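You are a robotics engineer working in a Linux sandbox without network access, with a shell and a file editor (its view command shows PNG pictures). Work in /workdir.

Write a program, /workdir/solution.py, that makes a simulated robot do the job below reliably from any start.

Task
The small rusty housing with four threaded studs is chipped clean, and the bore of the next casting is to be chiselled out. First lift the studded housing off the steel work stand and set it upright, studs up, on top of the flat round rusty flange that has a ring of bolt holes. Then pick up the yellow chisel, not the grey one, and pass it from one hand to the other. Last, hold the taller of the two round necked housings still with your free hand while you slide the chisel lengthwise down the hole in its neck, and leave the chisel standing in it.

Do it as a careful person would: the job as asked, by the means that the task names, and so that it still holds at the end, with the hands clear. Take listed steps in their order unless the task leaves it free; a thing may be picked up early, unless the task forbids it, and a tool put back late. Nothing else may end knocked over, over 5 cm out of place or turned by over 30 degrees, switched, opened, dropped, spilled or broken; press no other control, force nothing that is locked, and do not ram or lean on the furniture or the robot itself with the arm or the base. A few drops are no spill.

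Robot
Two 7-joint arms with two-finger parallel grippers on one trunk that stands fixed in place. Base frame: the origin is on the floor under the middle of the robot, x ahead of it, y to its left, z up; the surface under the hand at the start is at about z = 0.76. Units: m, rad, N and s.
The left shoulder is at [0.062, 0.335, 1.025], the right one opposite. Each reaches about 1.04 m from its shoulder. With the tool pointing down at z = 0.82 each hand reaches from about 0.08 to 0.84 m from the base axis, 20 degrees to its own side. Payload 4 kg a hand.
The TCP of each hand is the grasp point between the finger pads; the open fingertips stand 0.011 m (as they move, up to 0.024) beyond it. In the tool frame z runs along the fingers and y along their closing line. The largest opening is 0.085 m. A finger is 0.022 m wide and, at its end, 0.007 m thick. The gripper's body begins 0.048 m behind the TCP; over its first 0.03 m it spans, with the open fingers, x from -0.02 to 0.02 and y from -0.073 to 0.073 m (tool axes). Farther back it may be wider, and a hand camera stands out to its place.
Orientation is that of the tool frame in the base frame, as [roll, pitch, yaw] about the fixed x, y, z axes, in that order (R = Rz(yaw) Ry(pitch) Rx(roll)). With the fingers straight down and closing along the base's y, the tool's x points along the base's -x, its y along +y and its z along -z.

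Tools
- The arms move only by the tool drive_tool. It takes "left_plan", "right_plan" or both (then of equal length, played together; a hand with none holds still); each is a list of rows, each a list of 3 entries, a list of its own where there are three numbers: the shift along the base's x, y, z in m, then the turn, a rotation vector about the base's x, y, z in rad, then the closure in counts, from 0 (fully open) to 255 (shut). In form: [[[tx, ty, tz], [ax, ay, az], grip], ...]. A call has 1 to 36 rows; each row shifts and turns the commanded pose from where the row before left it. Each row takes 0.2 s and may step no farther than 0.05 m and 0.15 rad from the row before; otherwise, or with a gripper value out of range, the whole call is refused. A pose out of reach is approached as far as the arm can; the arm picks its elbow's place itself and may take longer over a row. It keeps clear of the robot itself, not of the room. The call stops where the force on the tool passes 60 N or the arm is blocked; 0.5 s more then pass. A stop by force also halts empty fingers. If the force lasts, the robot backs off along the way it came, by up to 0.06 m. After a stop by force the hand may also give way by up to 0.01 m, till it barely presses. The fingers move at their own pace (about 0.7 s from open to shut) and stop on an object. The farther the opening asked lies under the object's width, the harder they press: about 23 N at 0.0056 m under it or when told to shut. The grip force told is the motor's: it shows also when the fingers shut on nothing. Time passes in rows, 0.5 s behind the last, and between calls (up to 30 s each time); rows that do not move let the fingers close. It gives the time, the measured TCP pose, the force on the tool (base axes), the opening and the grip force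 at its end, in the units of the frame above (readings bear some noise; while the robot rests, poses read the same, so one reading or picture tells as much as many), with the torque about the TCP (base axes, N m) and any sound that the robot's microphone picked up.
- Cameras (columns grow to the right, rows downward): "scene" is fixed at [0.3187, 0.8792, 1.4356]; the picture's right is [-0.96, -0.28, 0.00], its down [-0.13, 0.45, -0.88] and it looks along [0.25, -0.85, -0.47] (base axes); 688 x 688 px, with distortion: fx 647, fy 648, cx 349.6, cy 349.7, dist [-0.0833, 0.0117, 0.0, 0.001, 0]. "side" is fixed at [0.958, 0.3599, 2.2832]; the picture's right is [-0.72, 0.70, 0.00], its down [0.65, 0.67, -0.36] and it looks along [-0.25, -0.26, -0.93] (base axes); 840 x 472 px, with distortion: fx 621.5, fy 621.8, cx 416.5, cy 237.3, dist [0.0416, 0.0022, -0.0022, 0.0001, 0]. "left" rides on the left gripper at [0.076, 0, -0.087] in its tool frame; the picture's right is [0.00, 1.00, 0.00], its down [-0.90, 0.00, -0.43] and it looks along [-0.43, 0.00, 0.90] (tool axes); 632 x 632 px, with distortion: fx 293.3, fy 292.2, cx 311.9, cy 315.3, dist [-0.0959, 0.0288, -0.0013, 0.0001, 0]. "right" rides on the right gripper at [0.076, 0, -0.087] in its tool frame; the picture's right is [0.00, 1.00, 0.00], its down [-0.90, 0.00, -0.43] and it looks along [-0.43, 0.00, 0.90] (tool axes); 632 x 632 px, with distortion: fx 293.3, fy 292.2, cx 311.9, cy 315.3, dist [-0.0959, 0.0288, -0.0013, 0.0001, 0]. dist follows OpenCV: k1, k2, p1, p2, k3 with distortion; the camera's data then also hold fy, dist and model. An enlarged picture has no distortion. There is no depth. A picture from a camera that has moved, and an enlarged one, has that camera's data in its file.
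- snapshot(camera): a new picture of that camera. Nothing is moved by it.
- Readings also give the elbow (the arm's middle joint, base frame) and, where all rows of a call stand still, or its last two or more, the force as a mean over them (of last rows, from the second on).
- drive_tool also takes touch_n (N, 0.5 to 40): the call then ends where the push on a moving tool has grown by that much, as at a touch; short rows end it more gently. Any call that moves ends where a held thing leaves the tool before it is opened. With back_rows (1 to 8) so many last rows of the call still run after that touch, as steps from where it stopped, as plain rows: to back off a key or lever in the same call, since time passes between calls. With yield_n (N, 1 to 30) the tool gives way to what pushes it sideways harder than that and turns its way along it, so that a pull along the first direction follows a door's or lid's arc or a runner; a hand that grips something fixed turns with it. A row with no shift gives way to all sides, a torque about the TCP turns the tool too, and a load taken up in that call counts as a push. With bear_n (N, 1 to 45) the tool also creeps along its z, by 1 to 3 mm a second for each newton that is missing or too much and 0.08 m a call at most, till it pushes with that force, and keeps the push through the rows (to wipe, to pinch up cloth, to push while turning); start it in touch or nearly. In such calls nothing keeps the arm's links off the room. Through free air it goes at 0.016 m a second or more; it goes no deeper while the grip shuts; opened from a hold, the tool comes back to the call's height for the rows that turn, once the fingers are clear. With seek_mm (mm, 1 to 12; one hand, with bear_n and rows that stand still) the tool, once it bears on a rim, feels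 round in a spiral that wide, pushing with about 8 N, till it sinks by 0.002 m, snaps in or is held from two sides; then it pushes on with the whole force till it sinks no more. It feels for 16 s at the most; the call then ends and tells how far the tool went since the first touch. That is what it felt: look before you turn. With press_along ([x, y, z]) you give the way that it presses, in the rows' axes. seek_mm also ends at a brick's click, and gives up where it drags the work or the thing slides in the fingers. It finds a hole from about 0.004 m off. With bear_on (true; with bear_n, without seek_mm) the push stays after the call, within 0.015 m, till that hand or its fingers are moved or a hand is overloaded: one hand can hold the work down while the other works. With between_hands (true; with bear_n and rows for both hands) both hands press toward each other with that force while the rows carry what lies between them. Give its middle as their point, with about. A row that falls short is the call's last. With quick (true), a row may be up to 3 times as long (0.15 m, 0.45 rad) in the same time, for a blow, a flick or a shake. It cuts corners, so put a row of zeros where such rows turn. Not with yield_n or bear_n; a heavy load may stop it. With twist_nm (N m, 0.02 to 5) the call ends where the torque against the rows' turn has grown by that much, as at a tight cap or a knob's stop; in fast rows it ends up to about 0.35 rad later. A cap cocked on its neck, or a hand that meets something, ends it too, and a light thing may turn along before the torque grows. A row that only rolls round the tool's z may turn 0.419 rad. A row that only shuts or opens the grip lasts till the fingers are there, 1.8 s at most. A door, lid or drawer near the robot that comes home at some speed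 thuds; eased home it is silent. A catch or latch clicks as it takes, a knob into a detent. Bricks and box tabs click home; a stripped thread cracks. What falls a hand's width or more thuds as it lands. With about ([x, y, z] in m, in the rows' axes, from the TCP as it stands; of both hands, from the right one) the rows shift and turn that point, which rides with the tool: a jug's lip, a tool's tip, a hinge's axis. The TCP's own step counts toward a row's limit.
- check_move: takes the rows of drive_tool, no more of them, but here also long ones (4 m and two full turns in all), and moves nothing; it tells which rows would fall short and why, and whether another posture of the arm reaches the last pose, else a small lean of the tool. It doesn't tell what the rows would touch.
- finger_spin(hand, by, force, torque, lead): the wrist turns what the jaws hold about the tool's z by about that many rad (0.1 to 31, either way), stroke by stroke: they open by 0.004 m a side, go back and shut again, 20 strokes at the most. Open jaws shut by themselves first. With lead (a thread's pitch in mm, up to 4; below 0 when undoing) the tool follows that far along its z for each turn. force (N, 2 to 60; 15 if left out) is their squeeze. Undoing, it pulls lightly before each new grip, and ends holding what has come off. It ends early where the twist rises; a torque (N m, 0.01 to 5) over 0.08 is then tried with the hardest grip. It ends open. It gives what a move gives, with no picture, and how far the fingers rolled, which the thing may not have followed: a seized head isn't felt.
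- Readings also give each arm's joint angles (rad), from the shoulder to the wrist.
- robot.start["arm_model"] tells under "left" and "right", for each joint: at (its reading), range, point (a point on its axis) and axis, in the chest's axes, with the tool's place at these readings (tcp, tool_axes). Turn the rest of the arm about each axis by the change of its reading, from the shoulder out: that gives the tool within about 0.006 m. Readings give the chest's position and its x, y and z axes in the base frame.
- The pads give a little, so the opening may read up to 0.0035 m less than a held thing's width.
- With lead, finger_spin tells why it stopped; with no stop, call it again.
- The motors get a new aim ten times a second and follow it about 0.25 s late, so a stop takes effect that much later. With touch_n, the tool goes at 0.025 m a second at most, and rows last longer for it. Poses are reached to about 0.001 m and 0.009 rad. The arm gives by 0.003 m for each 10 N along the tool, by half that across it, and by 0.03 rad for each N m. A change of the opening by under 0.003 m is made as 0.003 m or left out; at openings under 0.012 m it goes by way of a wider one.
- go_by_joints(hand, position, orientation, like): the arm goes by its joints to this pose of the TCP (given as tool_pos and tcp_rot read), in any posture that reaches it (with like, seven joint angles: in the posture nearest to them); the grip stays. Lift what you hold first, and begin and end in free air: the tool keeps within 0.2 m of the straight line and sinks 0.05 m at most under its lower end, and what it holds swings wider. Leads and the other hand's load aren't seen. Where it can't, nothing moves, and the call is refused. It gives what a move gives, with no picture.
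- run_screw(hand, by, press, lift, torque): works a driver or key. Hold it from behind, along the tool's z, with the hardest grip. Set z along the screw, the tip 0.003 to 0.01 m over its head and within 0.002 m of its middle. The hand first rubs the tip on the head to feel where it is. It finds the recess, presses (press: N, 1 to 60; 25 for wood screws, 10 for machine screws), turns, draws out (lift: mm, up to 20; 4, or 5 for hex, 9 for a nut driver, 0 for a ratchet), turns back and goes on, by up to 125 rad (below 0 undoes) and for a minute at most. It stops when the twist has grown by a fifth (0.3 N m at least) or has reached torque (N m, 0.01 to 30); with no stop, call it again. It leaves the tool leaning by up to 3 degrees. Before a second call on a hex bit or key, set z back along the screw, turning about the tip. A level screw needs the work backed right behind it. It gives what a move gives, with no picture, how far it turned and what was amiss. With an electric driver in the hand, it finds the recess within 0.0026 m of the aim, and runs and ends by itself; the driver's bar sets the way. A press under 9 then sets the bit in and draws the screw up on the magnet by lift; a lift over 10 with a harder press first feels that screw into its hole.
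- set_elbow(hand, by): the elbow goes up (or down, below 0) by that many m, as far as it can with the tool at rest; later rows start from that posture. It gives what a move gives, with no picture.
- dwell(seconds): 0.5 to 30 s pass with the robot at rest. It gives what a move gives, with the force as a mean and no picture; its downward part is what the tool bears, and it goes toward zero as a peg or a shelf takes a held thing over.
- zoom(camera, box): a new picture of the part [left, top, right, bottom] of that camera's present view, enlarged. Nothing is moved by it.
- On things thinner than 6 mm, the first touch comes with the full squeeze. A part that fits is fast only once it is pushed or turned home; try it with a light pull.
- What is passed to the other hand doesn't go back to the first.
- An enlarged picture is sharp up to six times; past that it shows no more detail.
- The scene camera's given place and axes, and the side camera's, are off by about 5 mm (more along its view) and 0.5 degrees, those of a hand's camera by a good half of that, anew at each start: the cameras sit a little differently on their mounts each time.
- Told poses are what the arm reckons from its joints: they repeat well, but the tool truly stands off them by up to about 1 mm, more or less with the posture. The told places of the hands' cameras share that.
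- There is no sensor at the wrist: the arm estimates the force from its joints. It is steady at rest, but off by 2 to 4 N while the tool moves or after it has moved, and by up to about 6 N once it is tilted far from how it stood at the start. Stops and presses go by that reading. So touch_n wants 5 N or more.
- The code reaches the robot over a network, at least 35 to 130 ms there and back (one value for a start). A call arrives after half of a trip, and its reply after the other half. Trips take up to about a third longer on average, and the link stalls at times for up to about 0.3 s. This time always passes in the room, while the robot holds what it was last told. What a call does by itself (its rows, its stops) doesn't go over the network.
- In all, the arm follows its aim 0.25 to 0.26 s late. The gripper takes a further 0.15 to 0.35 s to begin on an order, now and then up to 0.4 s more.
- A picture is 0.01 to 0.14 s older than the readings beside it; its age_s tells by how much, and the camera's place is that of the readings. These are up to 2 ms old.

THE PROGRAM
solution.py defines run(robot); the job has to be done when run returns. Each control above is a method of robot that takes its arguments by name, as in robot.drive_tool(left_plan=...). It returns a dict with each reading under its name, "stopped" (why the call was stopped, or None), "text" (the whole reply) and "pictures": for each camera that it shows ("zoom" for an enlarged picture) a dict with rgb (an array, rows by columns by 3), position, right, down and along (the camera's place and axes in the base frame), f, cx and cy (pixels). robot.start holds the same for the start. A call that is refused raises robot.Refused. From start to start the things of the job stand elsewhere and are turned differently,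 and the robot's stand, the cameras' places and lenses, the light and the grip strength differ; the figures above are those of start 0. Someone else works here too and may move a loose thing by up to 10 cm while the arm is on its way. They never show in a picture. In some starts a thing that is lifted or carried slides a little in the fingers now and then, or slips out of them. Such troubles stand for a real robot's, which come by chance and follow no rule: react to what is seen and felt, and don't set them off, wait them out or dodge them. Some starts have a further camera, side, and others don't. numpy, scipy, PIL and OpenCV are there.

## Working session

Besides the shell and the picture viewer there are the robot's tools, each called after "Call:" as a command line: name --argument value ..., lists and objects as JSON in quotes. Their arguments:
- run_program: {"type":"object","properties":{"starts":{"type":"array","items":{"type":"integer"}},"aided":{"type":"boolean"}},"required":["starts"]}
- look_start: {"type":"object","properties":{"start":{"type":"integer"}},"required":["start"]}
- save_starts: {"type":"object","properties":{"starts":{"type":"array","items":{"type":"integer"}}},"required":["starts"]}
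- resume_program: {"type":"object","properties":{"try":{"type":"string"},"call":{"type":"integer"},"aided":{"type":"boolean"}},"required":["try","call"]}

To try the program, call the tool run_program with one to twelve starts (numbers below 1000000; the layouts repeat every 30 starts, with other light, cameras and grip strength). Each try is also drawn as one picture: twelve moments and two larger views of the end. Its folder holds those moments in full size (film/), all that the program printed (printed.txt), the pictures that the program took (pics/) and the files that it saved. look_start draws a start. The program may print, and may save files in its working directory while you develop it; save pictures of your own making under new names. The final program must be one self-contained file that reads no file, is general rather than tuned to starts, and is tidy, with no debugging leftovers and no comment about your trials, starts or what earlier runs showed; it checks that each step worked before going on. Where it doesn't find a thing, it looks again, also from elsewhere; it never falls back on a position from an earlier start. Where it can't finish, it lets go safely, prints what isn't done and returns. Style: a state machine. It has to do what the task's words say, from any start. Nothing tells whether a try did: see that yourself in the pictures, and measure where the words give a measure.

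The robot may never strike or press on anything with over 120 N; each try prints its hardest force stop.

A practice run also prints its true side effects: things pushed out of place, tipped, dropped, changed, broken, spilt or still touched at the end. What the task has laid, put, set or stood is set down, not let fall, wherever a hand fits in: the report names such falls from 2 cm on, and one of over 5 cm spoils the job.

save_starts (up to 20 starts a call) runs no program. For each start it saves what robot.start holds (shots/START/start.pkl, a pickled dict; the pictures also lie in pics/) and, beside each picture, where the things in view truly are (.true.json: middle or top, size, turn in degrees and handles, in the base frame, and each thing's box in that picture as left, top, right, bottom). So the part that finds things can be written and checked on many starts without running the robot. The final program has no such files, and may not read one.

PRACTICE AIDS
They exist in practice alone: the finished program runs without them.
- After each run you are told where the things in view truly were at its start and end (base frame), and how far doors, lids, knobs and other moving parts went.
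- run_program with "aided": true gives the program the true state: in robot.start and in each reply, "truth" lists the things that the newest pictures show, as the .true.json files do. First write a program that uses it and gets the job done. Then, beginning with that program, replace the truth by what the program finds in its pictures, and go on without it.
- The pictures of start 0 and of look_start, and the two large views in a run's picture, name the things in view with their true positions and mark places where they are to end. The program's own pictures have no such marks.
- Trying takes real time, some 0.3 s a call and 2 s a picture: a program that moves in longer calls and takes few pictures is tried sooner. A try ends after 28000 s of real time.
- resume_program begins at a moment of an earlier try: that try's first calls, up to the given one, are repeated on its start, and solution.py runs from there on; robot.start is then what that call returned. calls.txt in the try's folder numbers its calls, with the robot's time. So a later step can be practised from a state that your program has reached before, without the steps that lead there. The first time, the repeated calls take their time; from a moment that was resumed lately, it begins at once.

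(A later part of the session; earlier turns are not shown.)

```bash
cd /workdir && cat src/c_things.py
```

```text
# The studded housing, from the middle of its upper face; x points through a window between two ribs.
STUDS = [0.040 * heading(rad(a))[:2] for a in (45, 135, 225, 315)]
RING = Model(circle(RING_RADIUS, 0, EDGE, 1.0), circle(RING_BORE, 0, EDGE, 0.7, 16),
             circle(0.012, 0, DARK, 0.2, 4), circle(0.04, 0, DARK, -0.2, 8))
HOUSING = Model(
    circle(RING_RADIUS, 0, EDGE, 1.0, 48), circle(RING_BORE, 0, EDGE, 0.6, 32),
    circle(RING_RADIUS, -RING_THICKNESS, EDGE, 0.6, 32, facing=1),
    circle(0.054, RING_THICKNESS - HOUSING_HEIGHT, EDGE, 0.5, 32, facing=1),
    circle(0.054, -HOUSING_HEIGHT, EDGE, 0.5, 32, facing=1),
    *[rod(np.linspace(0.005, 0.02, 5), [-0.0036, 0.0036], EDGE, 0.2, stud) for stud in STUDS],
    *[rod(np.linspace(0.006, 0.021, 5), [0], GREY, 0.2, stud) for stud in STUDS])

# The flange, from the middle of its upper face.
FLANGE = Model(
    circle(FLANGE_RADIUS, 0, EDGE, 1.0, 40), circle(FLANGE_BORE, 0, EDGE, 0.8),
    circle(FLANGE_RADIUS, -FLANGE_HEIGHT, EDGE, 0.5, facing=1),
    circle(0.043, 0, RUST, 0.3, 12), circle(0.065, 0, RUST, 0.3, 12), circle(0.015, 0, RUST, -0.5, 8),
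    circle(0.043, 0, DARK, -0.3, 12), circle(0.09, -FLANGE_HEIGHT, RUST, -0.3, 12))

# A necked housing, from the middle of the mouth of its bore.
MOUTH = Model(
    circle(NECK_BORE, 0, EDGE, 1.0), circle(NECK_RADIUS, 0, EDGE, 0.6),
    circle(0.013, 0, DARK, 0.8, 8), circle(0.022, 0, GREY, 0.4, 12), circle(0.025, 0, DARK, -0.8, 12),
    circle(0.04, -0.04, RUST, 0.4, 8))

# The chisel, from its middle; z points to the cutting edge, and the paint is worn off the blade.
ACROSS, CORE = [-0.007, -0.0035, 0, 0.0035, 0.007], [-0.003, 0, 0.003]
CHISEL = Model(
    rod(np.linspace(-0.086, 0.036, 24), ACROSS, YELLOW, 3.5, par=0.3),
    rod([-0.086, -0.082, -0.078], ACROSS, YELLOW, 0.6, par=0.3),
    rod(np.linspace(0.042, 0.084, 10), CORE, YELLOW, 1.0, par=0.05),
    rod([-0.092, -0.096], ACROSS, YELLOW, -0.6),
    rod([-0.092, -0.096], ACROSS, GREY, 0.3),
    rod([-0.14, -0.125, -0.11, 0.105, 0.12, 0.135], CORE, YELLOW, -3.0),
    rod(np.linspace(-0.09, 0.09, 18), [-0.016, 0.016], YELLOW, -2.0),
    rod(np.linspace(-0.096, 0.04, 20), [-0.0115, 0.0115], EDGE, 0.8, par=0.2),
    rod([-0.089], ACROSS, EDGE, -0.2))


def stand_edges(out):
    """The edges of one side of the work stand, from the middle of its top."""
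    middle, half = out * STAND_HALF, np.cross(UP, out) * STAND_HALF
    return [edge(middle - half, middle + half, 0.5, 14),
            edge(middle + half - 0.03 * UP, middle + half - STAND_HEIGHT * UP, 0.15, 6),
            samples(np.linspace(0.9 * middle - 0.9 * half, 0.9 * middle + 0.9 * half, 6), UP, np.zeros(3), 0.0, RUST, 0.1, 0.5)]


STAND = Model(*[part for out in (X, Y, -X, -Y) for part in stand_edges(out)])


def pad_edges(side):
    """The edges of a fully open finger pad that its own camera sees, in the tool frame."""
    face, inner, outer = side * 0.043, side * 0.0457, side * 0.051
    top, bottom, root, tip = 0.0093, -0.0106, -0.026, 0.011
    return [edge([top, inner, root], [top, inner, tip], 1.0), edge([top, outer, root], [top, outer, tip], 0.8),
            edge([top, inner, root], [top, outer, root], 0.5, 5), edge([top, face, tip], [top, outer, tip], 0.5, 5),
            edge([bottom, face, root], [bottom, face, tip], 1.0), edge([top, face, tip], [bottom, face, tip], 0.6)]


PADS = Model(*pad_edges(-1), *pad_edges(1))


# ---------------------------------------------------------------- finding the things

def lattice(low, high, step):
    return grid(*[np.arange(a, b + step / 2, step) for a, b in zip(low, high)])


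def away_from(places, others):
    for other in others:
        places = places[np.linalg.norm((places - other)[:, :2], axis=1) > 0.1]
    return places


def coloured(views, places, channel, blur, least, seen_by=1):
    """Those places that enough views show, and show in this colour."""
    amount, shown = sum(view.colour(channel, places, blur) for view in views)
    return places[(shown > seen_by - 0.5) & (amount > least * shown)]


def candidates(model, views, places, turns, blur, count, apart):
    """The best few poses among all places in all turns, at least apart from each other."""
    at, R = np.repeat(places, len(turns), axis=0), np.tile(turns, (len(places), 1, 1))
    scores = agreement(model, views, at, R, blur) if len(at) else np.zeros(0)
    picked = []
    while len(at) and len(picked) < count:
        best = scores.argmax()
        picked.append((at[best], R[best]))
        far = np.linalg.norm(at - at[best], axis=1) > apart
        at, R, scores = at[far], R[far], scores[far]
    return picked


def best_of(finds, least):
    best = max(finds, key=lambda found: found.score, default=None)
    return best if best and best.score >= least else None


def leanings(*rings):
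    """Upright, and count ways of leaning by each angle."""
    return np.array([np.eye(3)] + [turn(heading(2 * np.pi * k / count) * angle)
                                   for angle, count in rings for k in range(count)])


def mount_error(picture, p, R):
    """How far a hand's camera sits off its told place, in the tool frame: the open pads show it."""
    views = [View(picture)]
    (at, _), = candidates(PADS, views, p + lattice([-0.009] * 3, [0.009] * 3, 0.001), R[None], 0.0005, 1, 1)
    pads = refine(PADS, views, at, R, freedom((X, Y, UP), 0.001), (0.0005, 0.0002))
    return (p - pads.at) @ R if pads.score > 4 else np.zeros(3)


def fit_housing(views, at, R):
    """The whole pose of the studded housing, given its upper ring roughly."""
    ring = refine(RING, views, at, R, freedom((X, Y, UP), 0.008, (X, Y), 0.2), (0.004, 0.002))
    turns = ring.R @ turn(np.outer(rad(np.arange(0, 90, 3)), UP))
    (at, R), = candidates(HOUSING, views, ring.at[None], turns, 0.002, 1, 1)
    return refine(HOUSING, views, at, R, freedom((X, Y, UP), 0.003, (X, Y, UP), 0.06), (0.002, 0.001, 0.0005))


def find_housing(views, low, high, tries, others=()):
    places = coloured(views, away_from(lattice(low, high, 0.01), others), RUST, 0.015, 0.4, 2)
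    starts = candidates(RING, views, places, leanings((0.45, 8)), 0.004, tries, 0.025)
    return best_of([fit_housing(views, at, R) for at, R in starts], 1.45)


def find_raised_housing(views):
    return find_housing(views, WORK_LOW + (STAND_HEIGHT + 0.03) * UP, WORK_HIGH + (STAND_HEIGHT + 0.17) * UP, 8)


def find_fallen_housing(views, others):
    return find_housing(views, WORK_LOW + HOUSING_HEIGHT * UP, WORK_HIGH + (HOUSING_HEIGHT + FLANGE_HEIGHT) * UP, 6, others)


def find_stand(views, near):
    middle = at_height(near, TABLE + STAND_HEIGHT)
    places = middle + lattice([-0.14, -0.14, 0], [0.14, 0.14, 0], 0.01)
    starts = candidates(STAND, views, places, turn(np.outer(rad(np.arange(0, 90, 4)), UP)), 0.006, 3, 0.03)
    loose = freedom((X, Y), 0.008, (UP,), 0.04)
    return best_of([refine(STAND, views, at, R, loose, (0.004, 0.002)) for at, R in starts], 0.5)


def find_flange(views, low, high, least, others=()):
    places = away_from(lattice(at_height(low, TABLE + FLANGE_HEIGHT), at_height(high, TABLE + FLANGE_HEIGHT), 0.008), others)
    starts = candidates(FLANGE, views, coloured(views, places, RUST, 0.04, 0.15), leanings(), 0.005, 3, 0.03)
    loose = freedom((X, Y), 0.006)
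    return best_of([refine(FLANGE, views, at, R, loose, (0.004, 0.002, 0.001)) for at, R in starts], least)


def find_mouths(views, low, high, least):
    """The mouths of necked housings in a box, the clearest first."""
    places = coloured(views, lattice(low, high, 0.008), DARK, 0.008, 0.25, min(2, len(views)))
    loose = freedom((X, Y, UP) if high[2] > low[2] else (X, Y), 0.005)
    finds = [refine(MOUTH, views, at, R, loose, (0.003, 0.0015, 0.0008))
             for at, R in candidates(MOUTH, views, places, leanings(), 0.004, 6, 0.05)]
    mouths = []
    for found in sorted(finds, key=lambda found: -found.score):
        if found.score > least and all(length((found.at - other.at)[:2]) > 0.1 for other in mouths):
            mouths.append(found)
    return mouths


def fit_chisel(views, at, R, shifts, turns, slide=0.1, either_way=True):
    """The chisel near a pose: first its line, then where along it and which way round it lies."""
    at, R, _ = refine(CHISEL, views, at, R, freedom(shifts, 0.008, turns, 0.1), (0.005, 0.0025))
    places = at + np.outer(np.arange(-slide, slide, 0.002), R[:, 2])
    finds = []
    for way in (R, R @ turn(X * np.pi))[:1 + either_way]:
        (start, _), = candidates(CHISEL, views, places, way[None], 0.0015, 1, 1)
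        finds.append(refine(CHISEL, views, start, way, freedom(shifts, 0.002, turns, 0.02), (0.0015, 0.001)))
    return best_of(finds, -np.inf)


def rod_starts(views, places, directions, seen_by):
    places = coloured(views, places, YELLOW, 0.012, 0.15, seen_by)
    return candidates(CHISEL, views, places, np.array([turn_onto(UP, d) for d in directions]), 0.006, 2, 0.05)


def chisel_points(chisel):
    return chisel.at + np.outer(np.linspace(-0.5, 0.5, 15) * CHISEL_LENGTH, chisel.R[:, 2])


def chisel_gap(chisel, blocks):
    return min(block.distance(chisel_points(chisel)).min() for block in blocks) - CHISEL_WIDTH / 2


def find_flat_chisel(views):
    lying = UP * CHISEL_WIDTH / 2
    level = [heading(a) for a in rad(np.arange(0, 360, 12))]
    starts = rod_starts(views, lattice(WORK_LOW + lying, WORK_HIGH + lying, 0.01), level, 1)
    return best_of([fit_chisel(views, at, R, (X, Y), (UP,)) for at, R in starts], 1.3)


def find_propped_chisel(views, blocks):
    """The chisel at any slope, resting on one of the blocks."""
    places = lattice(WORK_LOW + UP * CHISEL_WIDTH / 2, WORK_HIGH + 0.11 * UP, 0.012)
    places = places[np.min([block.distance(places) for block in blocks], axis=0) < 0.1]
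    sloping = [turn(UP * az) @ turn(Y * slope) @ X for az, slope in rad(grid(np.arange(0, 360, 15), np.arange(-60, 61, 20)))]
    fits = [fit_chisel(views, at, R, (X, Y, UP), R.T[:2]) for at, R in rod_starts(views, places, sloping, 2)]
    return best_of([fit for fit in fits
                    if chisel_gap(fit, blocks) < 0.015 and chisel_points(fit)[:, 2].min() > TABLE - 0.003], 1.3)


def find_loose_chisel(views, blocks):
    """The chisel wherever it has come to rest; it counts as lying flat unless the views clearly say otherwise."""
    flat = find_flat_chisel(views)
    if flat and chisel_gap(flat, blocks) > 0.03:
        return flat
    propped = find_propped_chisel(views, blocks)
    if not (flat and propped):
        return flat or propped
    flat_fit, propped_fit = agreement(CHISEL, views, np.array([flat.at, propped.at]), np.array([flat.R, propped.R]), 0.001)
    return propped if propped_fit > 1.1 * flat_fit else flat


def refind_chisel(views, known):
    """The chisel at the height and slope that it had, wherever it has gone within a hand's length."""
    places = known.at + lattice([-0.13, -0.13, 0], [0.13, 0.13, 0], 0.008)
    directions = turn(np.outer(rad(np.arange(0, 360, 10)), UP)) @ known.R[:, 2]
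    return best_of([fit_chisel(views, at, R, (X, Y), (UP,)) for at, R in rod_starts(views, places, directions, 1)], 1.2)


def chisel_still_there(views, known):
    """Half hidden between the fingers, the chisel counts as unmoved unless it clearly fits better elsewhere."""
    now = refine(CHISEL, views, known.at, known.R, freedom((X, Y), 0.001, (UP,), 0.01), (0.0015, 0.001))
    best = refind_chisel(views, known)
    now = best if best and now.score < 0.6 * best.score else now
    shift = (now.at - known.at) @ known.R
    return (now.score > 0.9 and length(shift[:2]) < 0.008 and abs(shift[2]) < 0.025
            and angle_between(now.R[:, 2], known.R[:, 2]) < rad(10))
```

```bash
cd /workdir && cat src/d_robot.py
```

```text
# ---------------------------------------------------------------- what stands in the way

class Block(namedtuple("Block", "at az half_length half_width rounding low high")):
    """An upright prism with rounded corners: a cylinder, a slab or a lying rod."""

    def distance(self, points):
        local = np.abs((points - self.at) @ turn(UP * self.az))[..., :2]
        beside = np.linalg.norm(np.maximum(local - [self.half_length, self.half_width], 0), axis=-1) - self.rounding
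        over = np.maximum(points[..., 2] - self.high, self.low - points[..., 2])
        return np.where((beside > 0) & (over > 0), np.hypot(beside, over), np.maximum(beside, over))


def cylinder(at, radius, high):
    return Block(at, 0.0, 0.0, 0.0, radius, TABLE, high)


def lying_rod(chisel):
    return Block(chisel.at, azimuth(chisel.R[:, 2]), CHISEL_LENGTH / 2, 0.0, 0.014, TABLE, TABLE + 0.04)


TABLE_TOP = Block(np.zeros(3), 0.0, 2.0, 2.0, 0.0, 0.0, TABLE)


def gripper_balls(opening):
    """Balls that fill the hand and its wrist, as rows of x, y, z and radius in the tool frame."""
    half, tip = opening / 2, fingertip(opening)
    balls = [(0, 0, -0.075, 0.028), (0.08, 0, -0.095, 0.028), (-0.033, 0, -0.095, 0.026)]
    balls += [(0, 0, z, 0.046) for z in np.linspace(-0.12, -WRIST_BACK, 5)]
    for side in (-1, 1):
        balls += [(x, side * (half + 0.004), tip - 0.005, 0.005) for x in (-0.007, 0.007)]
        balls += [(0, side * (half + 0.008), tip - 0.022, 0.01), (0, side * (half + 0.014), tip - 0.05, 0.016),
                  (0, side * (0.045 + 0.28 * half), -0.065, 0.018), (0.055, side * 0.025, -0.14, 0.025)]
    return np.array(balls)


def hand_clearance(blocks, p, R, opening, way_in):
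    """The least gap between the hand and the blocks, while it comes way_in along its z to the pose."""
    balls = gripper_balls(opening)
    points = (p - np.outer(np.linspace(0, way_in, 4), R[:, 2]))[:, None] + balls[:, :3] @ R.T
    return min((block.distance(points) - balls[:, 3]).min() for block in blocks)


# ---------------------------------------------------------------- the arms

SWIVEL, ELBOW = 2, 3            # among an arm's seven joints


class Setback(Exception):
    """A step went wrong."""


class Refusal(Setback):
    """The robot would not make a move."""


class Chain:
    """An arm's kinematics, for choosing the posture in which it goes to a pose."""

    def __init__(self, start, side):
        model = start["arm_model"][side]
        base, chest = np.array(start["chest position"]), np.array(start["chest axes"]).T
        self.zero = np.array(model["at"])
        self.low, self.high = np.array(model["range"]).T
        self.points = np.array(model["point"]) @ chest.T + base
        self.axes = np.array([unit(chest @ axis) for axis in model["axis"]])
        self.tcp, self.tool = chest @ model["tcp"] + base, chest @ np.array(model["tool_axes"]).T
        self.shoulder = at_height(self.points[0], self.points[1, 2])

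    def forward(self, joints):
        """The tool's pose and its Jacobian."""
        R, shift, points, spins = np.eye(3), np.zeros(3), [], []
        for point, axis, step in zip(self.points, self.axes, turn(self.axes * (joints - self.zero)[:, None])):
            points.append(R @ point + shift)
            spins.append(R @ axis)
            R, shift = R @ step, shift + R @ (point - step @ point)
        p = R @ self.tcp + shift
        return p, R @ self.tool, np.hstack([np.cross(spins, p - np.array(points)), 0.3 * np.array(spins)]).T

    def solve(self, p, R, joints):
        """Joint angles for a pose, near to the given ones and with the same swivel of the elbow."""
        joints = np.array(joints, float)
        for _ in range(80):
            here, tool, jacobian = self.forward(joints)
            jacobian[:, SWIVEL] = 0
            miss = np.r_[p - here, 0.3 * turn_between(tool, R)]
            change = np.linalg.solve(jacobian.T @ jacobian + 3e-4 * np.eye(7), jacobian.T @ miss)
            joints += change / max(1, np.abs(change).max() / 0.3)
            joints[ELBOW] = np.clip(joints[ELBOW], 0.2, self.high[ELBOW])
        return joints

    def posture(self, p, R, swivel):
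        """Joint angles for a pose, with the elbow on top or swung aside by swivel, and the wrist unwound."""
        pan = np.sign(self.axes[0, 2]) * azimuth(p - WRIST_BACK * R[:, 2] - self.shoulder)
        joints = self.solve(p, R, [pan, 0.6, swivel, 1.4, 0.0, 1.0, 0.0])
        flipped = joints * [1, 1, 1, 1, 1, -1, 1] + np.pi * np.array([0, 0, 0, 0, 1, 0, 1])
        best = min(wrap(joints), wrap(flipped), key=lambda q: 6 * (q[4] - swivel) ** 2 + q[6] ** 2)
        return np.clip(best, self.low, self.high)

    def can_take(self, p, R):
        return length(self.forward(self.posture(p, R, 0.0))[0] - p) < 0.003


class Rig:
    """The link to the robot, with its latest readings. It notices when a hand has lost its load."""

    def __init__(self, robot):
        self.robot, self.readings = robot, dict(robot.start)
        self.lost_at = None
        self.arms = [Arm(self, side) for side in ("left", "right")]

    def call(self, control, **arguments):
        try:
            reply = getattr(self.robot, control)(**arguments)
        except self.robot.Refused as refusal:
            raise Refusal(f"{control} was refused: {refusal}") from refusal
        self.readings.update(reply)
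        for arm in self.arms:
            if arm.load and not arm.load.fits(arm.opening):
                name, arm.load, self.lost_at = arm.load.name, None, arm.p
                raise Setback(f"the {name} slipped out of the {arm.side} hand")
        return reply


class Load(namedtuple("Load", "name at R")):
    """What a hand holds, and its pose in the tool frame."""

    def fits(self, opening):
        least, most = {"housing": (0.005, 0.02), "chisel": (0.016, 0.029)}[self.name]
        return least < opening < most


class Arm:
    def __init__(self, rig, side):
        self.rig, self.side = rig, side
        self.chain = Chain(rig.readings, side)
        self.shoulder = self.chain.shoulder
        self.closure, self.load = 0, None
        self.lens = rig.readings["pictures"][side]
        self.camera_error = mount_error(self.lens, self.p, self.R)

    @property
    def p(self):
        return np.array(self.rig.readings[f"{self.side}_tool_pos"])

    @property
    def R(self):
        return Rotation.from_euler("xyz", self.rig.readings[f"{self.side}_tcp_rot"]).as_matrix()

    @property
    def opening(self):
        return self.rig.readings[f"{self.side}_gripper_width"]

    @property
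    def joints(self):
        return np.array(self.rig.readings[f"{self.side}_joint angles"])

    def bearing(self, point):
        return azimuth(point - self.shoulder)

    def stretch(self, p, R):
        return length(p - WRIST_BACK * R[:, 2] - self.shoulder)

    def reaches(self, p, R):
        return 0.29 < self.stretch(p, R) < 0.72

    def within_reach(self, p, R):
        """The place p, shifted towards the shoulder or away from it as far as the arm needs."""
        shifts = np.outer(sorted(np.arange(-0.4, 0.2, 0.01), key=abs), heading(self.bearing(p - WRIST_BACK * R[:, 2])))
        return next((q for q in p + shifts if 0.3 < self.stretch(q, R) < 0.7), p)

    def drive(self, rows, **limits):
        for first in range(0, len(rows), 36):
            stopped = self.rig.call("drive_tool", **{f"{self.side}_plan": rows[first:first + 36]}, **limits)["stopped"]
            if stopped:
                return stopped
        return None

    def rows_to(self, p, R, step, spin):
        shift, twist = p - self.p, turn_between(self.R, self.R if R is None else R)
        count = max(1, int(np.ceil(max(length(shift) / step, length(twist) / spin))))
        return [[(shift / count).tolist(), (twist / count).tolist(), self.closure]] * count

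    def move(self, p, R=None, step=0.04, spin=0.12):
        """Go straight to a pose through free air."""
        stopped = self.drive(self.rows_to(p, R, step, spin))
        if stopped:
            raise Setback(f"the {self.side} arm {stopped}")
        if length(self.p - p) > 0.003:
            self.rig.call("dwell", seconds=0.6)

    def feel(self, p, R=None, step=0.005, touch=8):
        """Go slowly towards a pose till the hand touches something; tells how far it stayed short."""
        self.drive(self.rows_to(p, R, step, 0.03), touch_n=touch)
        return length(self.p - p)

    def go_by_joints(self, p, R, like):
        stopped = self.rig.call("go_by_joints", hand=self.side, position=p.tolist(), like=like.tolist(),
                                orientation=Rotation.from_matrix(R).as_euler("xyz").tolist())["stopped"]
        if stopped:
            raise Setback(f"the {self.side} arm {stopped}")

    def jump(self, p, R, swivel=0.0):
        """Go to a pose in a posture chosen afresh; if need be by way of a plain one, or straight."""
        posture = self.chain.posture(p, R, swivel)
        try:
            return self.go_by_joints(p, R, posture)
        except Refusal:
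            halfway = at_height((self.p + p) / 2, max(self.p[2], p[2]))
            plain = aim(self.bearing(halfway), rad(65))
        try:
            self.go_by_joints(halfway, plain, self.chain.posture(halfway, plain, 0.0))
            self.go_by_joints(p, R, posture)
        except Refusal:
            self.move(p, R)
            if length(self.p - p) > 0.02 or length(turn_between(self.R, R)) > 0.1:
                raise

    def raise_elbow(self):
        """Swing the elbow back on top, in hops so short that the tool hardly leaves its pose."""
        p, R, joints = self.p, self.R, self.joints
        hops = int(abs(joints[SWIVEL]) / 0.45)
        for swivel in np.linspace(joints[SWIVEL], 0.0, hops + 1)[1:]:
            joints[SWIVEL] = swivel
            joints = self.chain.solve(p, R, joints)
            self.go_by_joints(p, R, np.clip(joints, self.chain.low, self.chain.high))

    def rise(self, height):
        if self.p[2] < height - 0.01:
            self.move(self.within_reach(at_height(self.p, height), self.R))

    def back_off(self, distance):
        self.move(self.p - distance * self.R[:, 2], step=0.02)

    def set_fingers(self, opening):
        self.load = None
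        self.closure = int(round(255 * (1 - opening / FULL_OPENING)))
        self.drive([[[0, 0, 0], [0, 0, 0], self.closure]])

    def grasp(self, name, thing, offset=0.0):
        """Shut the fingers on a thing, which they centre between them; tells whether they have it."""
        self.set_fingers(0.0)
        load = Load(name, (thing.at - self.p) @ self.R * [1, 0, 1] + offset * Y, self.R.T @ thing.R)
        self.load = load if load.fits(self.opening) else None
        return self.load is not None

    def held(self):
        """The pose of the load."""
        return self.p + self.R @ self.load.at, self.R @ self.load.R

    def note_load(self, seen):
        self.load = Load(self.load.name, (seen.at - self.p) @ self.R, self.R.T @ seen.R)

    def look(self, field=None):
        """A view from the hand's camera; with field (half width over distance), its enlarged middle."""
        if field:
            half, u, v = self.lens["f"] * field, self.lens["cx"], self.lens["cy"]
            box = [int(u - half), int(v - half), int(u + half), int(v + half)]
            picture = self.rig.call("zoom", camera=self.side, box=box)["pictures"]["zoom"]
        else:
            picture = self.rig.call("snapshot", camera=self.side)["pictures"][self.side]
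        picture = dict(picture, position=picture["position"] + self.R @ self.camera_error)
        return View(picture, [hull for arm in self.rig.arms for hull in gripper_hulls(arm.p, arm.R, arm.opening)])

    def look_from(self, eye, target, radius=None):
        """Take the camera to eye, or as near as the arm gets with ease, and look at target."""
        eye, az = np.clip(eye, [0.3, -0.42, TABLE], [1.0, 0.55, 1.4]), self.bearing(target)
        outward = heading(self.bearing(eye))
        out = (eye - self.shoulder) @ outward
        for distance in np.arange(max(out, 0.4), 0.39, -0.02):
            place = eye + (distance - out) * outward
            p, R = view_pose(place, target, az)
            if self.stretch(p, R) < 0.7:
                break
        self.jump(p, R)
        return self.look(radius and radius / length(target - place))
```

```bash
cd /workdir && sed -n 1,330p src/e_job.py
```

```text
# ---------------------------------------------------------------- the job

CRUISE = TABLE + 0.34           # an empty hand passes over everything at this height
CARRY = TABLE + 0.16            # a level chisel passes over the castings at this height
MEETING = np.array([0.55, 0.06, TABLE + 0.19])      # where both hands work with ease
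OFFER_AZ = {"right": rad(45), "left": rad(-45)}
LOOKOUTS = {"left": [((0.62, 0.16, 1.33), (0.78, 0.16, TABLE)), ((0.50, 0.26, 1.33), (0.60, 0.28, TABLE)),
                     ((0.46, 0.48, 1.28), (0.58, 0.42, TABLE))],
            "right": [((0.68, -0.16, 1.33), (0.80, -0.12, TABLE)), ((0.56, -0.18, 1.33), (0.62, -0.22, TABLE)),
                      ((0.46, -0.38, 1.28), (0.50, -0.32, TABLE))]}
OTHER_ANGLES = [np.array(shift) for shift in ((0, 0, 0), (-0.07, 0.04, 0.03), (0.03, -0.05, -0.03))]
PINCH_OPENING, CHISEL_OPENING = 0.026, 0.044
PINCH_DEPTH = 0.0045            # the pinch is centred this far under the housing's upper face
SETTING_AZ = rad(-45)           # from this side the right arm has room at the flange
LIFTING_SWIVEL = 1.3            # the elbow swung aside spares the shoulder at long reach
HEAD_GRIP = 0.065               # a grip this far behind the chisel's middle stays out of the bore
ELBOW_ROOM = 0.18               # the hands go no farther than this beyond the work, to keep off the room
MOST_VISITS = 12


class Job:
    """A state machine: each state is a method that does one step, checks it and names the next state."""

    def __init__(self, robot):
        self.rig = Rig(robot)
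        self.left, self.right = self.rig.arms
        self.visits = Counter()
        self.undone = {"housing": "set the studded housing on the flange",
                       "pass": "pass the yellow chisel from hand to hand",
                       "bore": "stand the chisel in the tall housing's bore"}
        self.housing = self.flange = self.stand = self.chisel = self.mouth = self.room_side = None
        self.mouths = []
        self.owner = self.right         # the hand that is to have the chisel; the left one after the pass

    def run(self):
        state = "survey"
        while state != "done":
            self.visits[state] += 1
            if self.visits[state] > MOST_VISITS:
                print(f"Giving up: {state} does not succeed.")
                return self.give_up()
            try:
                state = getattr(self, state)()
            except Setback as setback:
                print(f"{state}: {setback}")
                state = "recover"
        print("The job is done.")

    def other(self, arm):
        return self.left if arm is self.right else self.right

    def other_angle(self, state):
        return OTHER_ANGLES[(self.visits[state] - 1) % len(OTHER_ANGLES)]

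    # ------------------------------------------------------------ the room

    def stand_top(self):
        top = self.stand.at[2]
        return Block(self.stand.at, azimuth(self.stand.R[:, 0]), STAND_HALF, STAND_HALF, 0.0, top - 0.03, top + 0.05)

    def blocks(self):
        """What is known to stand on and beside the table, apart from the chisel."""
        blocks = [cylinder(mouth.at, CASTING_RADIUS, TABLE + CASTING_FOOT) for mouth in self.mouths]
        blocks += [cylinder(mouth.at, NECK_RADIUS + 0.002, mouth.at[2]) for mouth in self.mouths]
        blocks += [cylinder(self.flange.at, FLANGE_RADIUS, self.flange.at[2])]
        if "housing" not in self.undone:
            blocks += [cylinder(self.housing.at, RING_RADIUS + 0.005, self.housing.at[2] + 0.022)]
        legs = self.stand.at + grid([-1, 1], [-1, 1], [0]) * (STAND_HALF - 0.012) @ self.stand.R.T
        return blocks + [cylinder(leg, 0.018, leg[2]) for leg in legs] + [self.stand_top(), self.room_side]

    def free_spot(self):
        """The place near the meeting point that has room all round."""
        places = MEETING + lattice([-0.02, -0.2, 0], [0.08, 0.1, 0], 0.02)
        room = np.min([block.distance(places - drop * UP) for block in self.blocks() for drop in (0, 0.17)], axis=0)
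        return places[np.argmax(np.minimum(room, 0.18) - 0.2 * np.linalg.norm(places - MEETING, axis=1))]

    def park(self, arm):
        """Take an empty hand up and over to its own side."""
        eye, target = map(np.array, LOOKOUTS[arm.side][-1])
        p, R = view_pose(eye, target, arm.bearing(target))
        if length(arm.p - p) > 0.1:
            arm.rise(CRUISE)
            arm.jump(p, R)

    def look_over_table(self, state):
        return [arm.look_from(eye + self.other_angle(state), np.array(target))
                for arm in self.rig.arms for eye, target in LOOKOUTS[arm.side]]

    def survey(self):
        views = self.look_over_table("survey")
        self.mouths = find_mouths(views, WORK_LOW + 0.04 * UP, WORK_HIGH + 0.17 * UP, 2.0)[:2]
        self.flange = find_flange(views, WORK_LOW, WORK_HIGH, 1.1, [mouth.at for mouth in self.mouths])
        self.housing = find_raised_housing(views)
        self.stand = self.housing and find_stand(views, self.housing.at)
        self.chisel = find_flat_chisel(views)
        if len(self.mouths) < 2 or not (self.flange and self.housing and self.stand):
            return "survey"
        self.mouth = max(self.mouths, key=lambda mouth: mouth.at[2])
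        outermost = min(thing.at[1] for thing in (self.flange, self.housing, *self.mouths))
        self.room_side = Block(np.array([0.0, outermost - ELBOW_ROOM - 1.0, 0.0]), 0.0, 2.0, 1.0, 0.0, 0.0, 3.0)
        return "grip_housing"

    # ------------------------------------------------------------ the studded housing

    def on_stand(self):
        return self.housing.at[2] > self.stand.at[2]

    def search_housing(self):
        """The housing is not where it was thought to be: look on the table and the flange, then on the stand."""
        for arm in self.rig.arms:
            arm.rise(CRUISE)
            arm.set_fingers(FULL_OPENING)
        views = self.look_over_table("search_housing")
        seen = find_fallen_housing(views, [mouth.at for mouth in self.mouths]) or find_raised_housing(views)
        self.housing, self.chisel = seen or self.housing, find_flat_chisel(views) or self.chisel
        return "grip_housing" if seen else "search_housing"

    def pinches(self):
        """Each way to pinch the upper ring through a window between the ribs: its merit and the pose."""
        arm, (at, frame, _) = self.right, self.housing
        up, best_az = frame[:, 2], arm.bearing(at) if self.on_stand() else SETTING_AZ
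        blocks = self.blocks() + [TABLE_TOP] + ([lying_rod(self.chisel)] if self.chisel else [])
        for window, swing, dip in rad(grid([0, 90, 180, 270], np.arange(-15, 16, 5), [0, 12, 24])):
            p = at - PINCH_DEPTH * up - 0.042 * frame @ heading(window + swing / 2)
            R = axes(frame @ heading(window + swing) - np.tan(dip) * up, up)
            gap = 0.01 if self.on_stand() else min(hand_clearance(blocks, p + rise * UP, R, PINCH_OPENING, 0.055)
                                                   for rise in (0.0, 0.07, 0.14))
            if gap > 0 and arm.reaches(p, R) and arm.reaches(p - 0.055 * R[:, 2], R) and arm.chain.can_take(p, R):
                yield 200 * min(gap, 0.005) - abs(wrap(azimuth(R[:, 2]) - best_az)) - 2 * dip, p, R

    def grip_housing(self):
        arm, rough = self.right, self.housing.at
        az, eye = arm.bearing(rough), at_height(rough, max(rough[2] + 0.24, CRUISE + 0.06)) + 0.4 * self.other_angle("grip_housing")
        arm.set_fingers(FULL_OPENING)
        views = [arm.look_from(eye - 0.14 * heading(az + side), rough, 0.11) for side in (rad(35), rad(-35))]
        seen = find_housing(views, rough - 0.03, rough + 0.03, 2)
        self.housing = seen or self.housing
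        pinches = seen and list(self.pinches())
        if not pinches:
            return "search_housing"
        _, p, R = max(pinches, key=lambda pinch: pinch[0])
        near = p - 0.055 * R[:, 2]
        above = arm.within_reach(at_height(near - 0.07 * R[:, 2] * self.on_stand(), max(near[2] + 0.07, CRUISE)), R)
        arm.rise(CRUISE)
        arm.jump(above, R, LIFTING_SWIVEL * self.on_stand())
        arm.set_fingers(PINCH_OPENING)
        arm.move(near, R, step=0.02)
        now = refine(HOUSING, [arm.look()], seen.at, seen.R, freedom((X, Y, UP), 0.003), (0.002, 0.001))
        in_place = now.score > 0.9 and length(now.at - seen.at) < 0.012
        if in_place and arm.feel(p, R, touch=10) < 0.006 and arm.grasp("housing", seen, PINCH_DEPTH):
            return "lift_housing"
        arm.set_fingers(PINCH_OPENING)
        arm.move(near, R, step=0.02)
        arm.move(above, R, step=0.02)
        return "grip_housing"

    def lift_housing(self):
        arm = self.right
        az = azimuth(arm.R[:, 2])
        level = aim(az, 0.0, -np.pi / 2)
        if self.on_stand():
            arm.move(arm.p - 0.035 * arm.R[:, 2] + 0.03 * arm.R[:, 1], step=0.008)
            arm.move(arm.p - 0.06 * heading(az) + 0.015 * UP, level, 0.02, 0.09)
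        else:
            arm.move(arm.p + 0.06 * UP, level, 0.008, 0.07)
        arm.move(arm.within_reach(at_height(arm.p - 0.12 * heading(az), max(arm.p[2], CARRY + 0.05)), level), step=0.03)
        arm.raise_elbow()
        return "set_housing"

    def setting_pose(self, az):
        """The hand's pose with the housing upright in the middle of the flange."""
        R = aim(az, 0.0, -np.pi / 2)
        return self.flange.at + HOUSING_HEIGHT * UP - R @ self.right.load.at, R

    def setting_direction(self):
        """The way to the flange on which the hand keeps clear of the chisel."""
        def merit(az):
            gap = hand_clearance([lying_rod(self.chisel)], *self.setting_pose(az), PINCH_OPENING, 0.06)
            return min(gap, 0.02) - 0.01 * abs(az - SETTING_AZ)
        return max(rad(np.arange(-70, 16, 5)), key=merit) if self.chisel else SETTING_AZ

    def set_housing(self):
        arm, az = self.right, self.setting_direction()
        p, R = self.setting_pose(az)
        tipped = aim(az, rad(14), -np.pi / 2)
        for up in (0.15, 0.22):
            arm.move(arm.within_reach(p - 0.07 * heading(az) + up * UP - 0.03 * R[:, 0], tipped), tipped, 0.03, 0.08)
            seen = find_flange([arm.look()], self.flange.at - 0.12, self.flange.at + 0.12, 0.7)
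            if seen:
                self.flange = seen if length(seen.at - self.flange.at) > 0.008 else self.flange
                break
        p, R = self.setting_pose(az)
        arm.move(p + 0.05 * UP, R, 0.025, 0.07)
        arm.move(p + 0.02 * UP, R, 0.01)
        for _ in range(3):
            arm.feel(p - 0.012 * UP, R, step=0.002, touch=7)
            if arm.p[2] - p[2] < 0.005:
                break
        if abs(arm.p[2] - p[2]) > 0.009:
            arm.move(p + 0.05 * UP, R, 0.01)
            return "set_housing"
        arm.set_fingers(PINCH_OPENING)
        arm.back_off(0.045)
        arm.move(arm.p - 0.02 * heading(az) + 0.16 * UP, aim(az, rad(30), -np.pi / 2))
        return "check_housing"

    def check_housing(self):
        arm, top = self.right, self.flange.at + HOUSING_HEIGHT * UP
        az, shift = arm.bearing(top), self.other_angle("check_housing")
        arm.set_fingers(FULL_OPENING)
        arm.rise(CRUISE)
        views = [arm.look_from(top - 0.16 * heading(az + side) + 0.36 * UP + shift, top, 0.17) for side in (rad(20), rad(-40))]
        seen = find_housing(views, top - [0.1, 0.1, 0.035], top + [0.1, 0.1, 0.015], 3)
        if not seen:
            return "search_housing" if self.visits["check_housing"] % 2 == 0 else "check_housing"
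        self.housing, off = seen, seen.at - top
        if length(off[:2]) > FLANGE_RADIUS - RING_RADIUS or abs(off[2]) > 0.012 or angle_between(seen.R[:, 2], UP) > rad(6):
            return "grip_housing"
        self.undone.pop("housing")
        return "grip_chisel" if self.chisel else "find_chisel"

    # ------------------------------------------------------------ picking up the chisel

    def find_chisel(self):
        """Look from above where the chisel was last known, then over the whole table."""
        arm, near = self.owner, at_height(self.chisel.at if self.chisel else MEETING, TABLE)
        shift, az = self.other_angle("find_chisel"), arm.bearing(near)
        self.park(self.other(arm))
        arm.rise(CRUISE)
        arm.set_fingers(FULL_OPENING)
        views = [arm.look_from(near - 0.15 * heading(az + side) + 0.48 * UP + shift, near) for side in (rad(60), rad(-60))]
        self.chisel = find_loose_chisel(views, self.blocks())
        if not self.chisel:
            self.park(arm)
            self.chisel = find_loose_chisel(views + self.look_over_table("find_chisel"), self.blocks())
            return "find_chisel"
        if chisel_gap(self.chisel, self.blocks()) < 0.03:
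            middle, across = self.chisel.at, heading(azimuth(self.chisel.R[:, 2]) + np.pi / 2)
            views += [arm.look_from(at_height(middle + side * across, TABLE + 0.48), middle, 0.16) for side in (-0.15, 0.15)]
            self.chisel = find_loose_chisel(views, self.blocks()) or self.chisel
        return "grip_chisel"

    def chisel_grasps(self, arm):
        """Each way for an arm to take the loose chisel: its merit, the pose, and whether it suits the next step."""
        axis, blocks = self.chisel.R[:, 2], self.blocks()
        square = axes(-UP + axis * axis[2], np.cross(UP, axis))
        best_along, best_lean = (0.0, 0.0) if arm is self.right else (-0.045, 15.0)
        pads = grid([-0.011, 0.011], [-CHISEL_OPENING / 2 - 0.007, CHISEL_OPENING / 2 + 0.007], [fingertip(0.02)])
        for along, lean, roll, flip in grid(np.arange(-0.075, 0.05, 0.015), np.arange(-60, 61, 15), [-12, 0, 12], [0, 1]):
            R = turn(axis * rad(roll)) @ square @ turn(-Y * rad(lean)) @ turn(UP * np.pi * flip)
            if R[2, 2] > -0.2:
                continue
            p = self.chisel.at + along * axis - 0.004 * R[:, 2]
            p = p + R[:, 2] * max(0, TABLE + 0.002 - (p + pads @ R.T)[:, 2].min()) / R[2, 2]
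            if not (arm.reaches(p, R) and arm.reaches(p - 0.06 * R[:, 2], R)):
                continue
            gap = hand_clearance(blocks, p, R, CHISEL_OPENING, 0.1)
            gap = min(gap, (p + gripper_balls(0)[:3, :3] @ R.T)[:, 2].min() - TABLE - 0.03)
            in_place = abs(along) < 0.02 if arm is self.right else along < -0.04
            suits = arm is self.owner and not flip and in_place and abs(lean - best_lean) < 20
            merit = (100 * min(gap, 0.008) + 10 * min(gap, 0.03) + 0.5 * suits - 0.01 * abs(roll)
                     - 4 * abs(along - best_along * suits) - 0.003 * abs(lean - best_lean * suits))
            if gap > 0:
                yield merit, p, R, suits

    def grip_chisel(self):
        for arm in (self.owner, self.other(self.owner)):
            grasps = list(self.chisel_grasps(arm))
            if grasps:
                break
        else:
            return "find_chisel"
        _, p, R, suits = max(grasps, key=lambda grasp: grasp[0])
        self.park(self.other(arm))
        arm.rise(CRUISE)
        arm.jump(arm.within_reach(at_height(p - 0.1 * R[:, 2], CRUISE), R), R)
        arm.set_fingers(CHISEL_OPENING)
        arm.move(arm.within_reach(p - 0.09 * R[:, 2], R), R)
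        planned = self.chisel
        self.chisel = refind_chisel([arm.look()], planned)
        if not self.chisel:
            self.chisel = planned
            return "find_chisel"
        swing = turn(UP * wrap(azimuth(self.chisel.R[:, 2]) - azimuth(planned.R[:, 2])))
        if length(self.chisel.at - planned.at) > 0.02 or angle_between(swing @ X, X) > rad(10):
            return "grip_chisel"
        p, R = self.chisel.at + swing @ (p - planned.at), swing @ R
        arm.move(p - 0.04 * R[:, 2], R, step=0.02)
        short = arm.feel(p, R, touch=10)
        if short < 0.006 and chisel_still_there([arm.look()], self.chisel) and arm.grasp("chisel", self.chisel):
            self.lift_chisel(arm)
            return "raise_chisel" if suits else "move_chisel_clear"
        arm.set_fingers(CHISEL_OPENING)
        arm.move(arm.within_reach(p - 0.1 * R[:, 2], R), step=0.02)
        return "find_chisel"

    def lift_chisel(self, arm):
        """Lift the chisel over the castings, after drawing it out from under the work stand if it lies there."""
        points, top = chisel_points(self.chisel), self.stand_top()
        out = heading(azimuth(self.chisel.R[:, 2]))
        out *= np.sign(out @ (arm.p - top.at))
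        draw = next((d for d in np.arange(0, 0.2, 0.02)
                     if top.distance(points * [1, 1, 0] + d * out + top.at[2] * UP).min() > 0.025), 0.2)
        if draw:
            arm.move(arm.p + draw * out + 0.01 * UP, step=0.015)
        arm.move(arm.within_reach(arm.p - 0.03 * arm.R[:, 2] + 0.04 * UP, arm.R), step=0.015)
        arm.rise(CARRY + max(0, self.chisel.at[2] - points[:, 2].min()))

    def lay_chisel_down(self, arm):
        """Lay the held chisel flat on the free spot."""
        spot = self.free_spot()
        arm.move(at_height(spot, max(arm.p[2], spot[2])))
        arm.jump(arm.p, aim(OFFER_AZ[arm.side], np.pi / 2))
        axis = arm.held()[1][:, 2]
        R = turn_onto(axis, axis * [1, 1, 0]) @ arm.R
        p = at_height(spot, TABLE + CHISEL_WIDTH / 2) - R @ arm.load.at
        arm.move(p + 0.04 * UP, R, step=0.02)
        arm.feel(p - 0.005 * UP, R, step=0.003)
        self.chisel = Found(at_height(spot, TABLE + CHISEL_WIDTH / 2), R @ arm.load.R, 0.0)
        arm.set_fingers(CHISEL_OPENING)
        arm.back_off(0.06)

    def move_chisel_clear(self):
        self.lay_chisel_down(self.left if self.left.load else self.right)
        return "grip_chisel"

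    # ------------------------------------------------------------ from hand to hand
```

```bash
cd /workdir && sed -n 331,760p src/e_job.py
```

```text
    @staticmethod
    def hanging_pose(arm, tip, az):
        """The pose in which the held chisel hangs plumb, with its edge at tip."""
        axis = arm.load.R[:, 2]
        R = aim(az, np.arctan2(axis[2], -axis[0]))
        return tip - R @ (arm.load.at + axis * CHISEL_LENGTH / 2), R

    @staticmethod
    def sight_chisel(arm, views, slide):
        """Measure how the chisel sits in a hand, and with slide also how far it has slid; tells whether it was seen."""
        R, (at, frame) = arm.R, arm.held()
        frame = turn_onto(frame[:, 2], frame[:, 2] - R[:, 1] * (frame[:, 2] @ R[:, 1])) @ frame
        grip = at + frame[:, 2] * ((arm.p - at) @ frame[:, 2])
        leans = turn(np.outer([-0.3, 0.0, 0.3], R[:, 1]))
        seen = best_of([fit_chisel(views, grip + lean @ (at - grip), lean @ frame, (R[:, 0], R[:, 2]), (R[:, 1],), 0.05, False)
                        for lean in leans], 1.0)
        if seen:
            axis = seen.R[:, 2]
            slid = (seen.at - grip) @ axis - (at - grip) @ frame[:, 2]
            arm.note_load(seen if slide else seen._replace(at=seen.at - slid * axis))
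        return bool(seen)

    def raise_chisel(self):
        """Bring the chisel over the free spot and stand it up there, edge down."""
        arm, spot = self.owner, self.free_spot()
        az = OFFER_AZ[arm.side]
        p, R = self.hanging_pose(arm, at_height(spot, TABLE + 0.09), az)
        turning_place = at_height(spot - 0.04 * heading(az), max(arm.p[2], CARRY))
        arm.move(turning_place, step=0.03)
        arm.jump(turning_place, aim(az, np.pi / 2))
        arm.move(p, R, spin=0.09)
        return "pass_chisel" if arm is self.right else "hold_casting"

    @staticmethod
    def take_by_head(arm, chisel, az):
        """Take the upright chisel from the side, near its head; tells whether the hand has it."""
        axis = chisel.R[:, 2]
        p, R = chisel.at - HEAD_GRIP * axis, turn_onto(-UP, axis) @ aim(az, rad(30))
        arm.set_fingers(0.05)
        arm.move(p - 0.05 * R[:, 2], R, step=0.025)
        if arm.feel(p, R, touch=10) < 0.008 and arm.grasp("chisel", chisel):
            return True
        arm.set_fingers(0.05)
        arm.back_off(0.08)
        return False

    def pass_chisel(self):
        giver, taker = self.right, self.left
        az = OFFER_AZ["left"]
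        taker.set_fingers(FULL_OPENING)
        taker.jump(giver.held()[0] - 0.11 * heading(az) + 0.11 * UP + 0.3 * self.other_angle("pass_chisel"), aim(az, rad(25)))
        if not self.sight_chisel(giver, [taker.look(), giver.look()], slide=True):
            return "pass_chisel"
        self.chisel = Found(*giver.held(), 0.0)
        if (self.chisel.at - giver.p) @ self.chisel.R[:, 2] > HEAD_GRIP - 0.04:
            self.park(taker)
            return "move_chisel_clear"
        if not self.take_by_head(taker, self.chisel, az):
            return "pass_chisel"
        self.owner = taker
        giver.set_fingers(0.06)
        giver.back_off(0.045)
        self.undone.pop("pass")
        return "hold_casting"

    # ------------------------------------------------------------ into the bore

    def refind_mouth(self, views, spread):
        """Measure the bore's place afresh; two views give its height as well."""
        reach = spread * (X + Y) + 0.004 * UP * (len(views) > 1)
        mouths = find_mouths(views, self.mouth.at - reach, self.mouth.at + reach, 1.7)
        if mouths:
            self.mouths = [mouths[0] if mouth is self.mouth else mouth for mouth in self.mouths]
            self.mouth = mouths[0]
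        return bool(mouths)

    def neck_pose(self):
        az = self.right.bearing(self.mouth.at)
        return self.mouth.at - 0.021 * UP - 0.004 * heading(az), aim(az, rad(14)), az

    def hold_casting(self):
        carrier, holder = self.left, self.right
        p, R, az = self.neck_pose()
        wait, hang = self.hanging_pose(carrier, self.mouth.at + 0.09 * heading(az + np.pi / 2) + 0.045 * UP, az - np.pi / 2)
        carrier.move(at_height(carrier.p, wait[2]), hang, step=0.03)
        carrier.move(wait, hang, step=0.03)
        holder.set_fingers(FULL_OPENING)
        lookout = p - 0.10 * heading(az) + 0.14 * UP + 0.4 * self.other_angle("hold_casting")
        if angle_between(holder.R[:, 2], R[:, 2]) > rad(30):
            holder.jump(at_height(p - 0.28 * heading(az), CRUISE), R)
        holder.move(lookout, R)
        view = holder.look()
        if not self.refind_mouth([view], 0.11) or length(self.neck_pose()[0] - p) > 0.02:
            return "hold_casting"
        if not self.sight_chisel(carrier, [view], slide=False):
            return "hold_casting"
        p, R, az = self.neck_pose()
        holder.move(p - 0.052 * heading(az) + 0.05 * UP, R, step=0.02)
        holder.move(p - 0.046 * heading(az), R, step=0.02)
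        if self.refind_mouth([view, holder.look()], 0.016):
            p = self.neck_pose()[0]
            if holder.feel(p, R, touch=12) < 0.008:
                holder.set_fingers(0.0)
                if abs(holder.opening - 2 * NECK_RADIUS) < 0.006:
                    return "insert_chisel"
        self.release_casting()
        return "hold_casting"

    def release_casting(self):
        arm = self.right
        back = -heading(azimuth(arm.R[:, 2]))
        arm.set_fingers(FULL_OPENING)
        arm.move(arm.p + 0.05 * back, step=0.02)
        arm.move(arm.p + 0.065 * back + 0.13 * UP, step=0.03)

    def chisel_beside_mouth(self):
        """Whether the holding hand's picture shows the chisel off to one side of the bore."""
        offsets = np.arange(-0.04, 0.041, 0.001)
        places = (self.mouth.at + np.outer(offsets, self.right.R[:, 1]))[:, None] + np.outer(np.linspace(0, 0.05, 11), UP)
        yellow = self.right.look().colour(YELLOW, places.reshape(-1, 3), 0.001)[0].reshape(len(offsets), -1)
        yellow = np.sort(yellow)[:, -3:].mean(1)
        return yellow.sum() > 8 and abs(offsets @ yellow / yellow.sum()) > 0.009

    def insert_chisel(self):
        carrier, holder = self.left, self.right
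        az = azimuth(holder.R[:, 2]) - np.pi / 2
        self.refind_mouth([holder.look()], 0.012)
        high, R = self.hanging_pose(carrier, self.mouth.at + 0.045 * UP, az)
        floor = self.hanging_pose(carrier, at_height(self.mouth.at, TABLE), az)[0]
        carrier.move(high, R, step=0.02)
        carrier.feel(high - 0.04 * UP, R, step=0.008)
        if not self.chisel_beside_mouth():
            for _ in range(3):
                if carrier.feel(floor + 0.015 * UP, R, touch=7) < 0.05:
                    break
            if carrier.p[2] - floor[2] < 0.065 and not self.chisel_beside_mouth():
                return "let_go"
        carrier.move(high, R, step=0.015)
        self.release_casting()
        return "hold_casting"

    def let_go(self):
        """Stand the chisel on the bottom of the bore, then take both hands away."""
        for _ in range(3):
            before = self.left.p[2]
            self.left.feel(self.left.p - 0.04 * UP, step=0.002, touch=7)
            if before - self.left.p[2] < 0.002:
                break
        self.left.set_fingers(0.05)
        self.left.back_off(0.12)
        self.release_casting()
        return "check_chisel"

    def chisel_stands_in_bore(self):
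        places = self.mouth.at + lattice([-0.024, -0.024, 0.02], [0.024, 0.024, 0.06], 0.008)
        return len(coloured([arm.look() for arm in self.rig.arms], places, YELLOW, 0.003, 0.6, 2)) >= 8

    def check_chisel(self):
        self.left.set_fingers(FULL_OPENING)
        if not self.chisel_stands_in_bore():
            self.chisel = self.mouth
            return "find_chisel"
        self.undone.pop("bore")
        return "done"

    def retake_chisel(self):
        """The chisel has slipped over the bore. If it fell in, take it up again so as to set it down properly."""
        arm, az = self.left, azimuth(self.left.R[:, 2])
        upright = Found(at_height(self.mouth.at, TABLE + CHISEL_LENGTH / 2), turn(X * np.pi), 0.0)
        arm.set_fingers(FULL_OPENING)
        arm.back_off(0.07)
        arm.move(upright.at + HEAD_GRIP * UP - 0.1 * aim(az, rad(30))[:, 2], aim(az, rad(30)), step=0.02)
        if not self.chisel_stands_in_bore():
            return "recover"
        views = [each.look() for each in self.rig.arms]
        seen = refine(CHISEL, views, upright.at, upright.R, freedom((X, Y), 0.005, (X, Y), 0.03), (0.004, 0.002, 0.001))
        return "insert_chisel" if self.take_by_head(arm, seen, az) else "retake_chisel"

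    # ------------------------------------------------------------ when a step has gone wrong

    def recover(self):
        """Free the hands that hold nothing, and go on from the step that is due."""
        lost_at, self.rig.lost_at = self.rig.lost_at, None
        if lost_at is not None and "housing" not in self.undone:
            self.chisel = Found(lost_at, np.eye(3), 0.0)
            if self.right.closure == 255 and abs(self.right.opening - 2 * NECK_RADIUS) < 0.006:
                return "retake_chisel"
        for arm in self.rig.arms:
            if not arm.load:
                self.withdraw(arm)
        if "housing" in self.undone:
            return "set_housing" if self.right.load else "search_housing" if self.room_side else "survey"
        if self.owner.load:
            return "pass_chisel" if self.owner is self.right else "hold_casting"
        return "move_chisel_clear" if self.other(self.owner).load else "find_chisel"

    def withdraw(self, arm):
        if arm.p[2] < CRUISE - 0.01:
            arm.set_fingers(min(arm.opening + 0.025, FULL_OPENING))
            arm.move(arm.within_reach(arm.p - 0.1 * arm.R[:, 2], arm.R), step=0.02)
            arm.rise(CRUISE)

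    def put_down(self, arm):
        if arm.load.name == "chisel":
            arm.rise(CRUISE)
            self.lay_chisel_down(arm)
        else:
            spot = self.free_spot()
            arm.move(at_height(spot, max(arm.p[2], spot[2])), aim(0.0, rad(15), -np.pi / 2), step=0.02)
            arm.feel(at_height(spot, TABLE), step=0.004)

    def give_up(self):
        for arm in sorted(self.rig.arms, key=lambda arm: bool(arm.load)):
            try:
                if arm.load:
                    self.put_down(arm)
                self.withdraw(arm)
                self.park(arm)
            except Setback as setback:
                print(setback)
        for step in self.undone.values():
            print(f"Not done: {step}.")


def run(robot):
    Job(robot).run()
```

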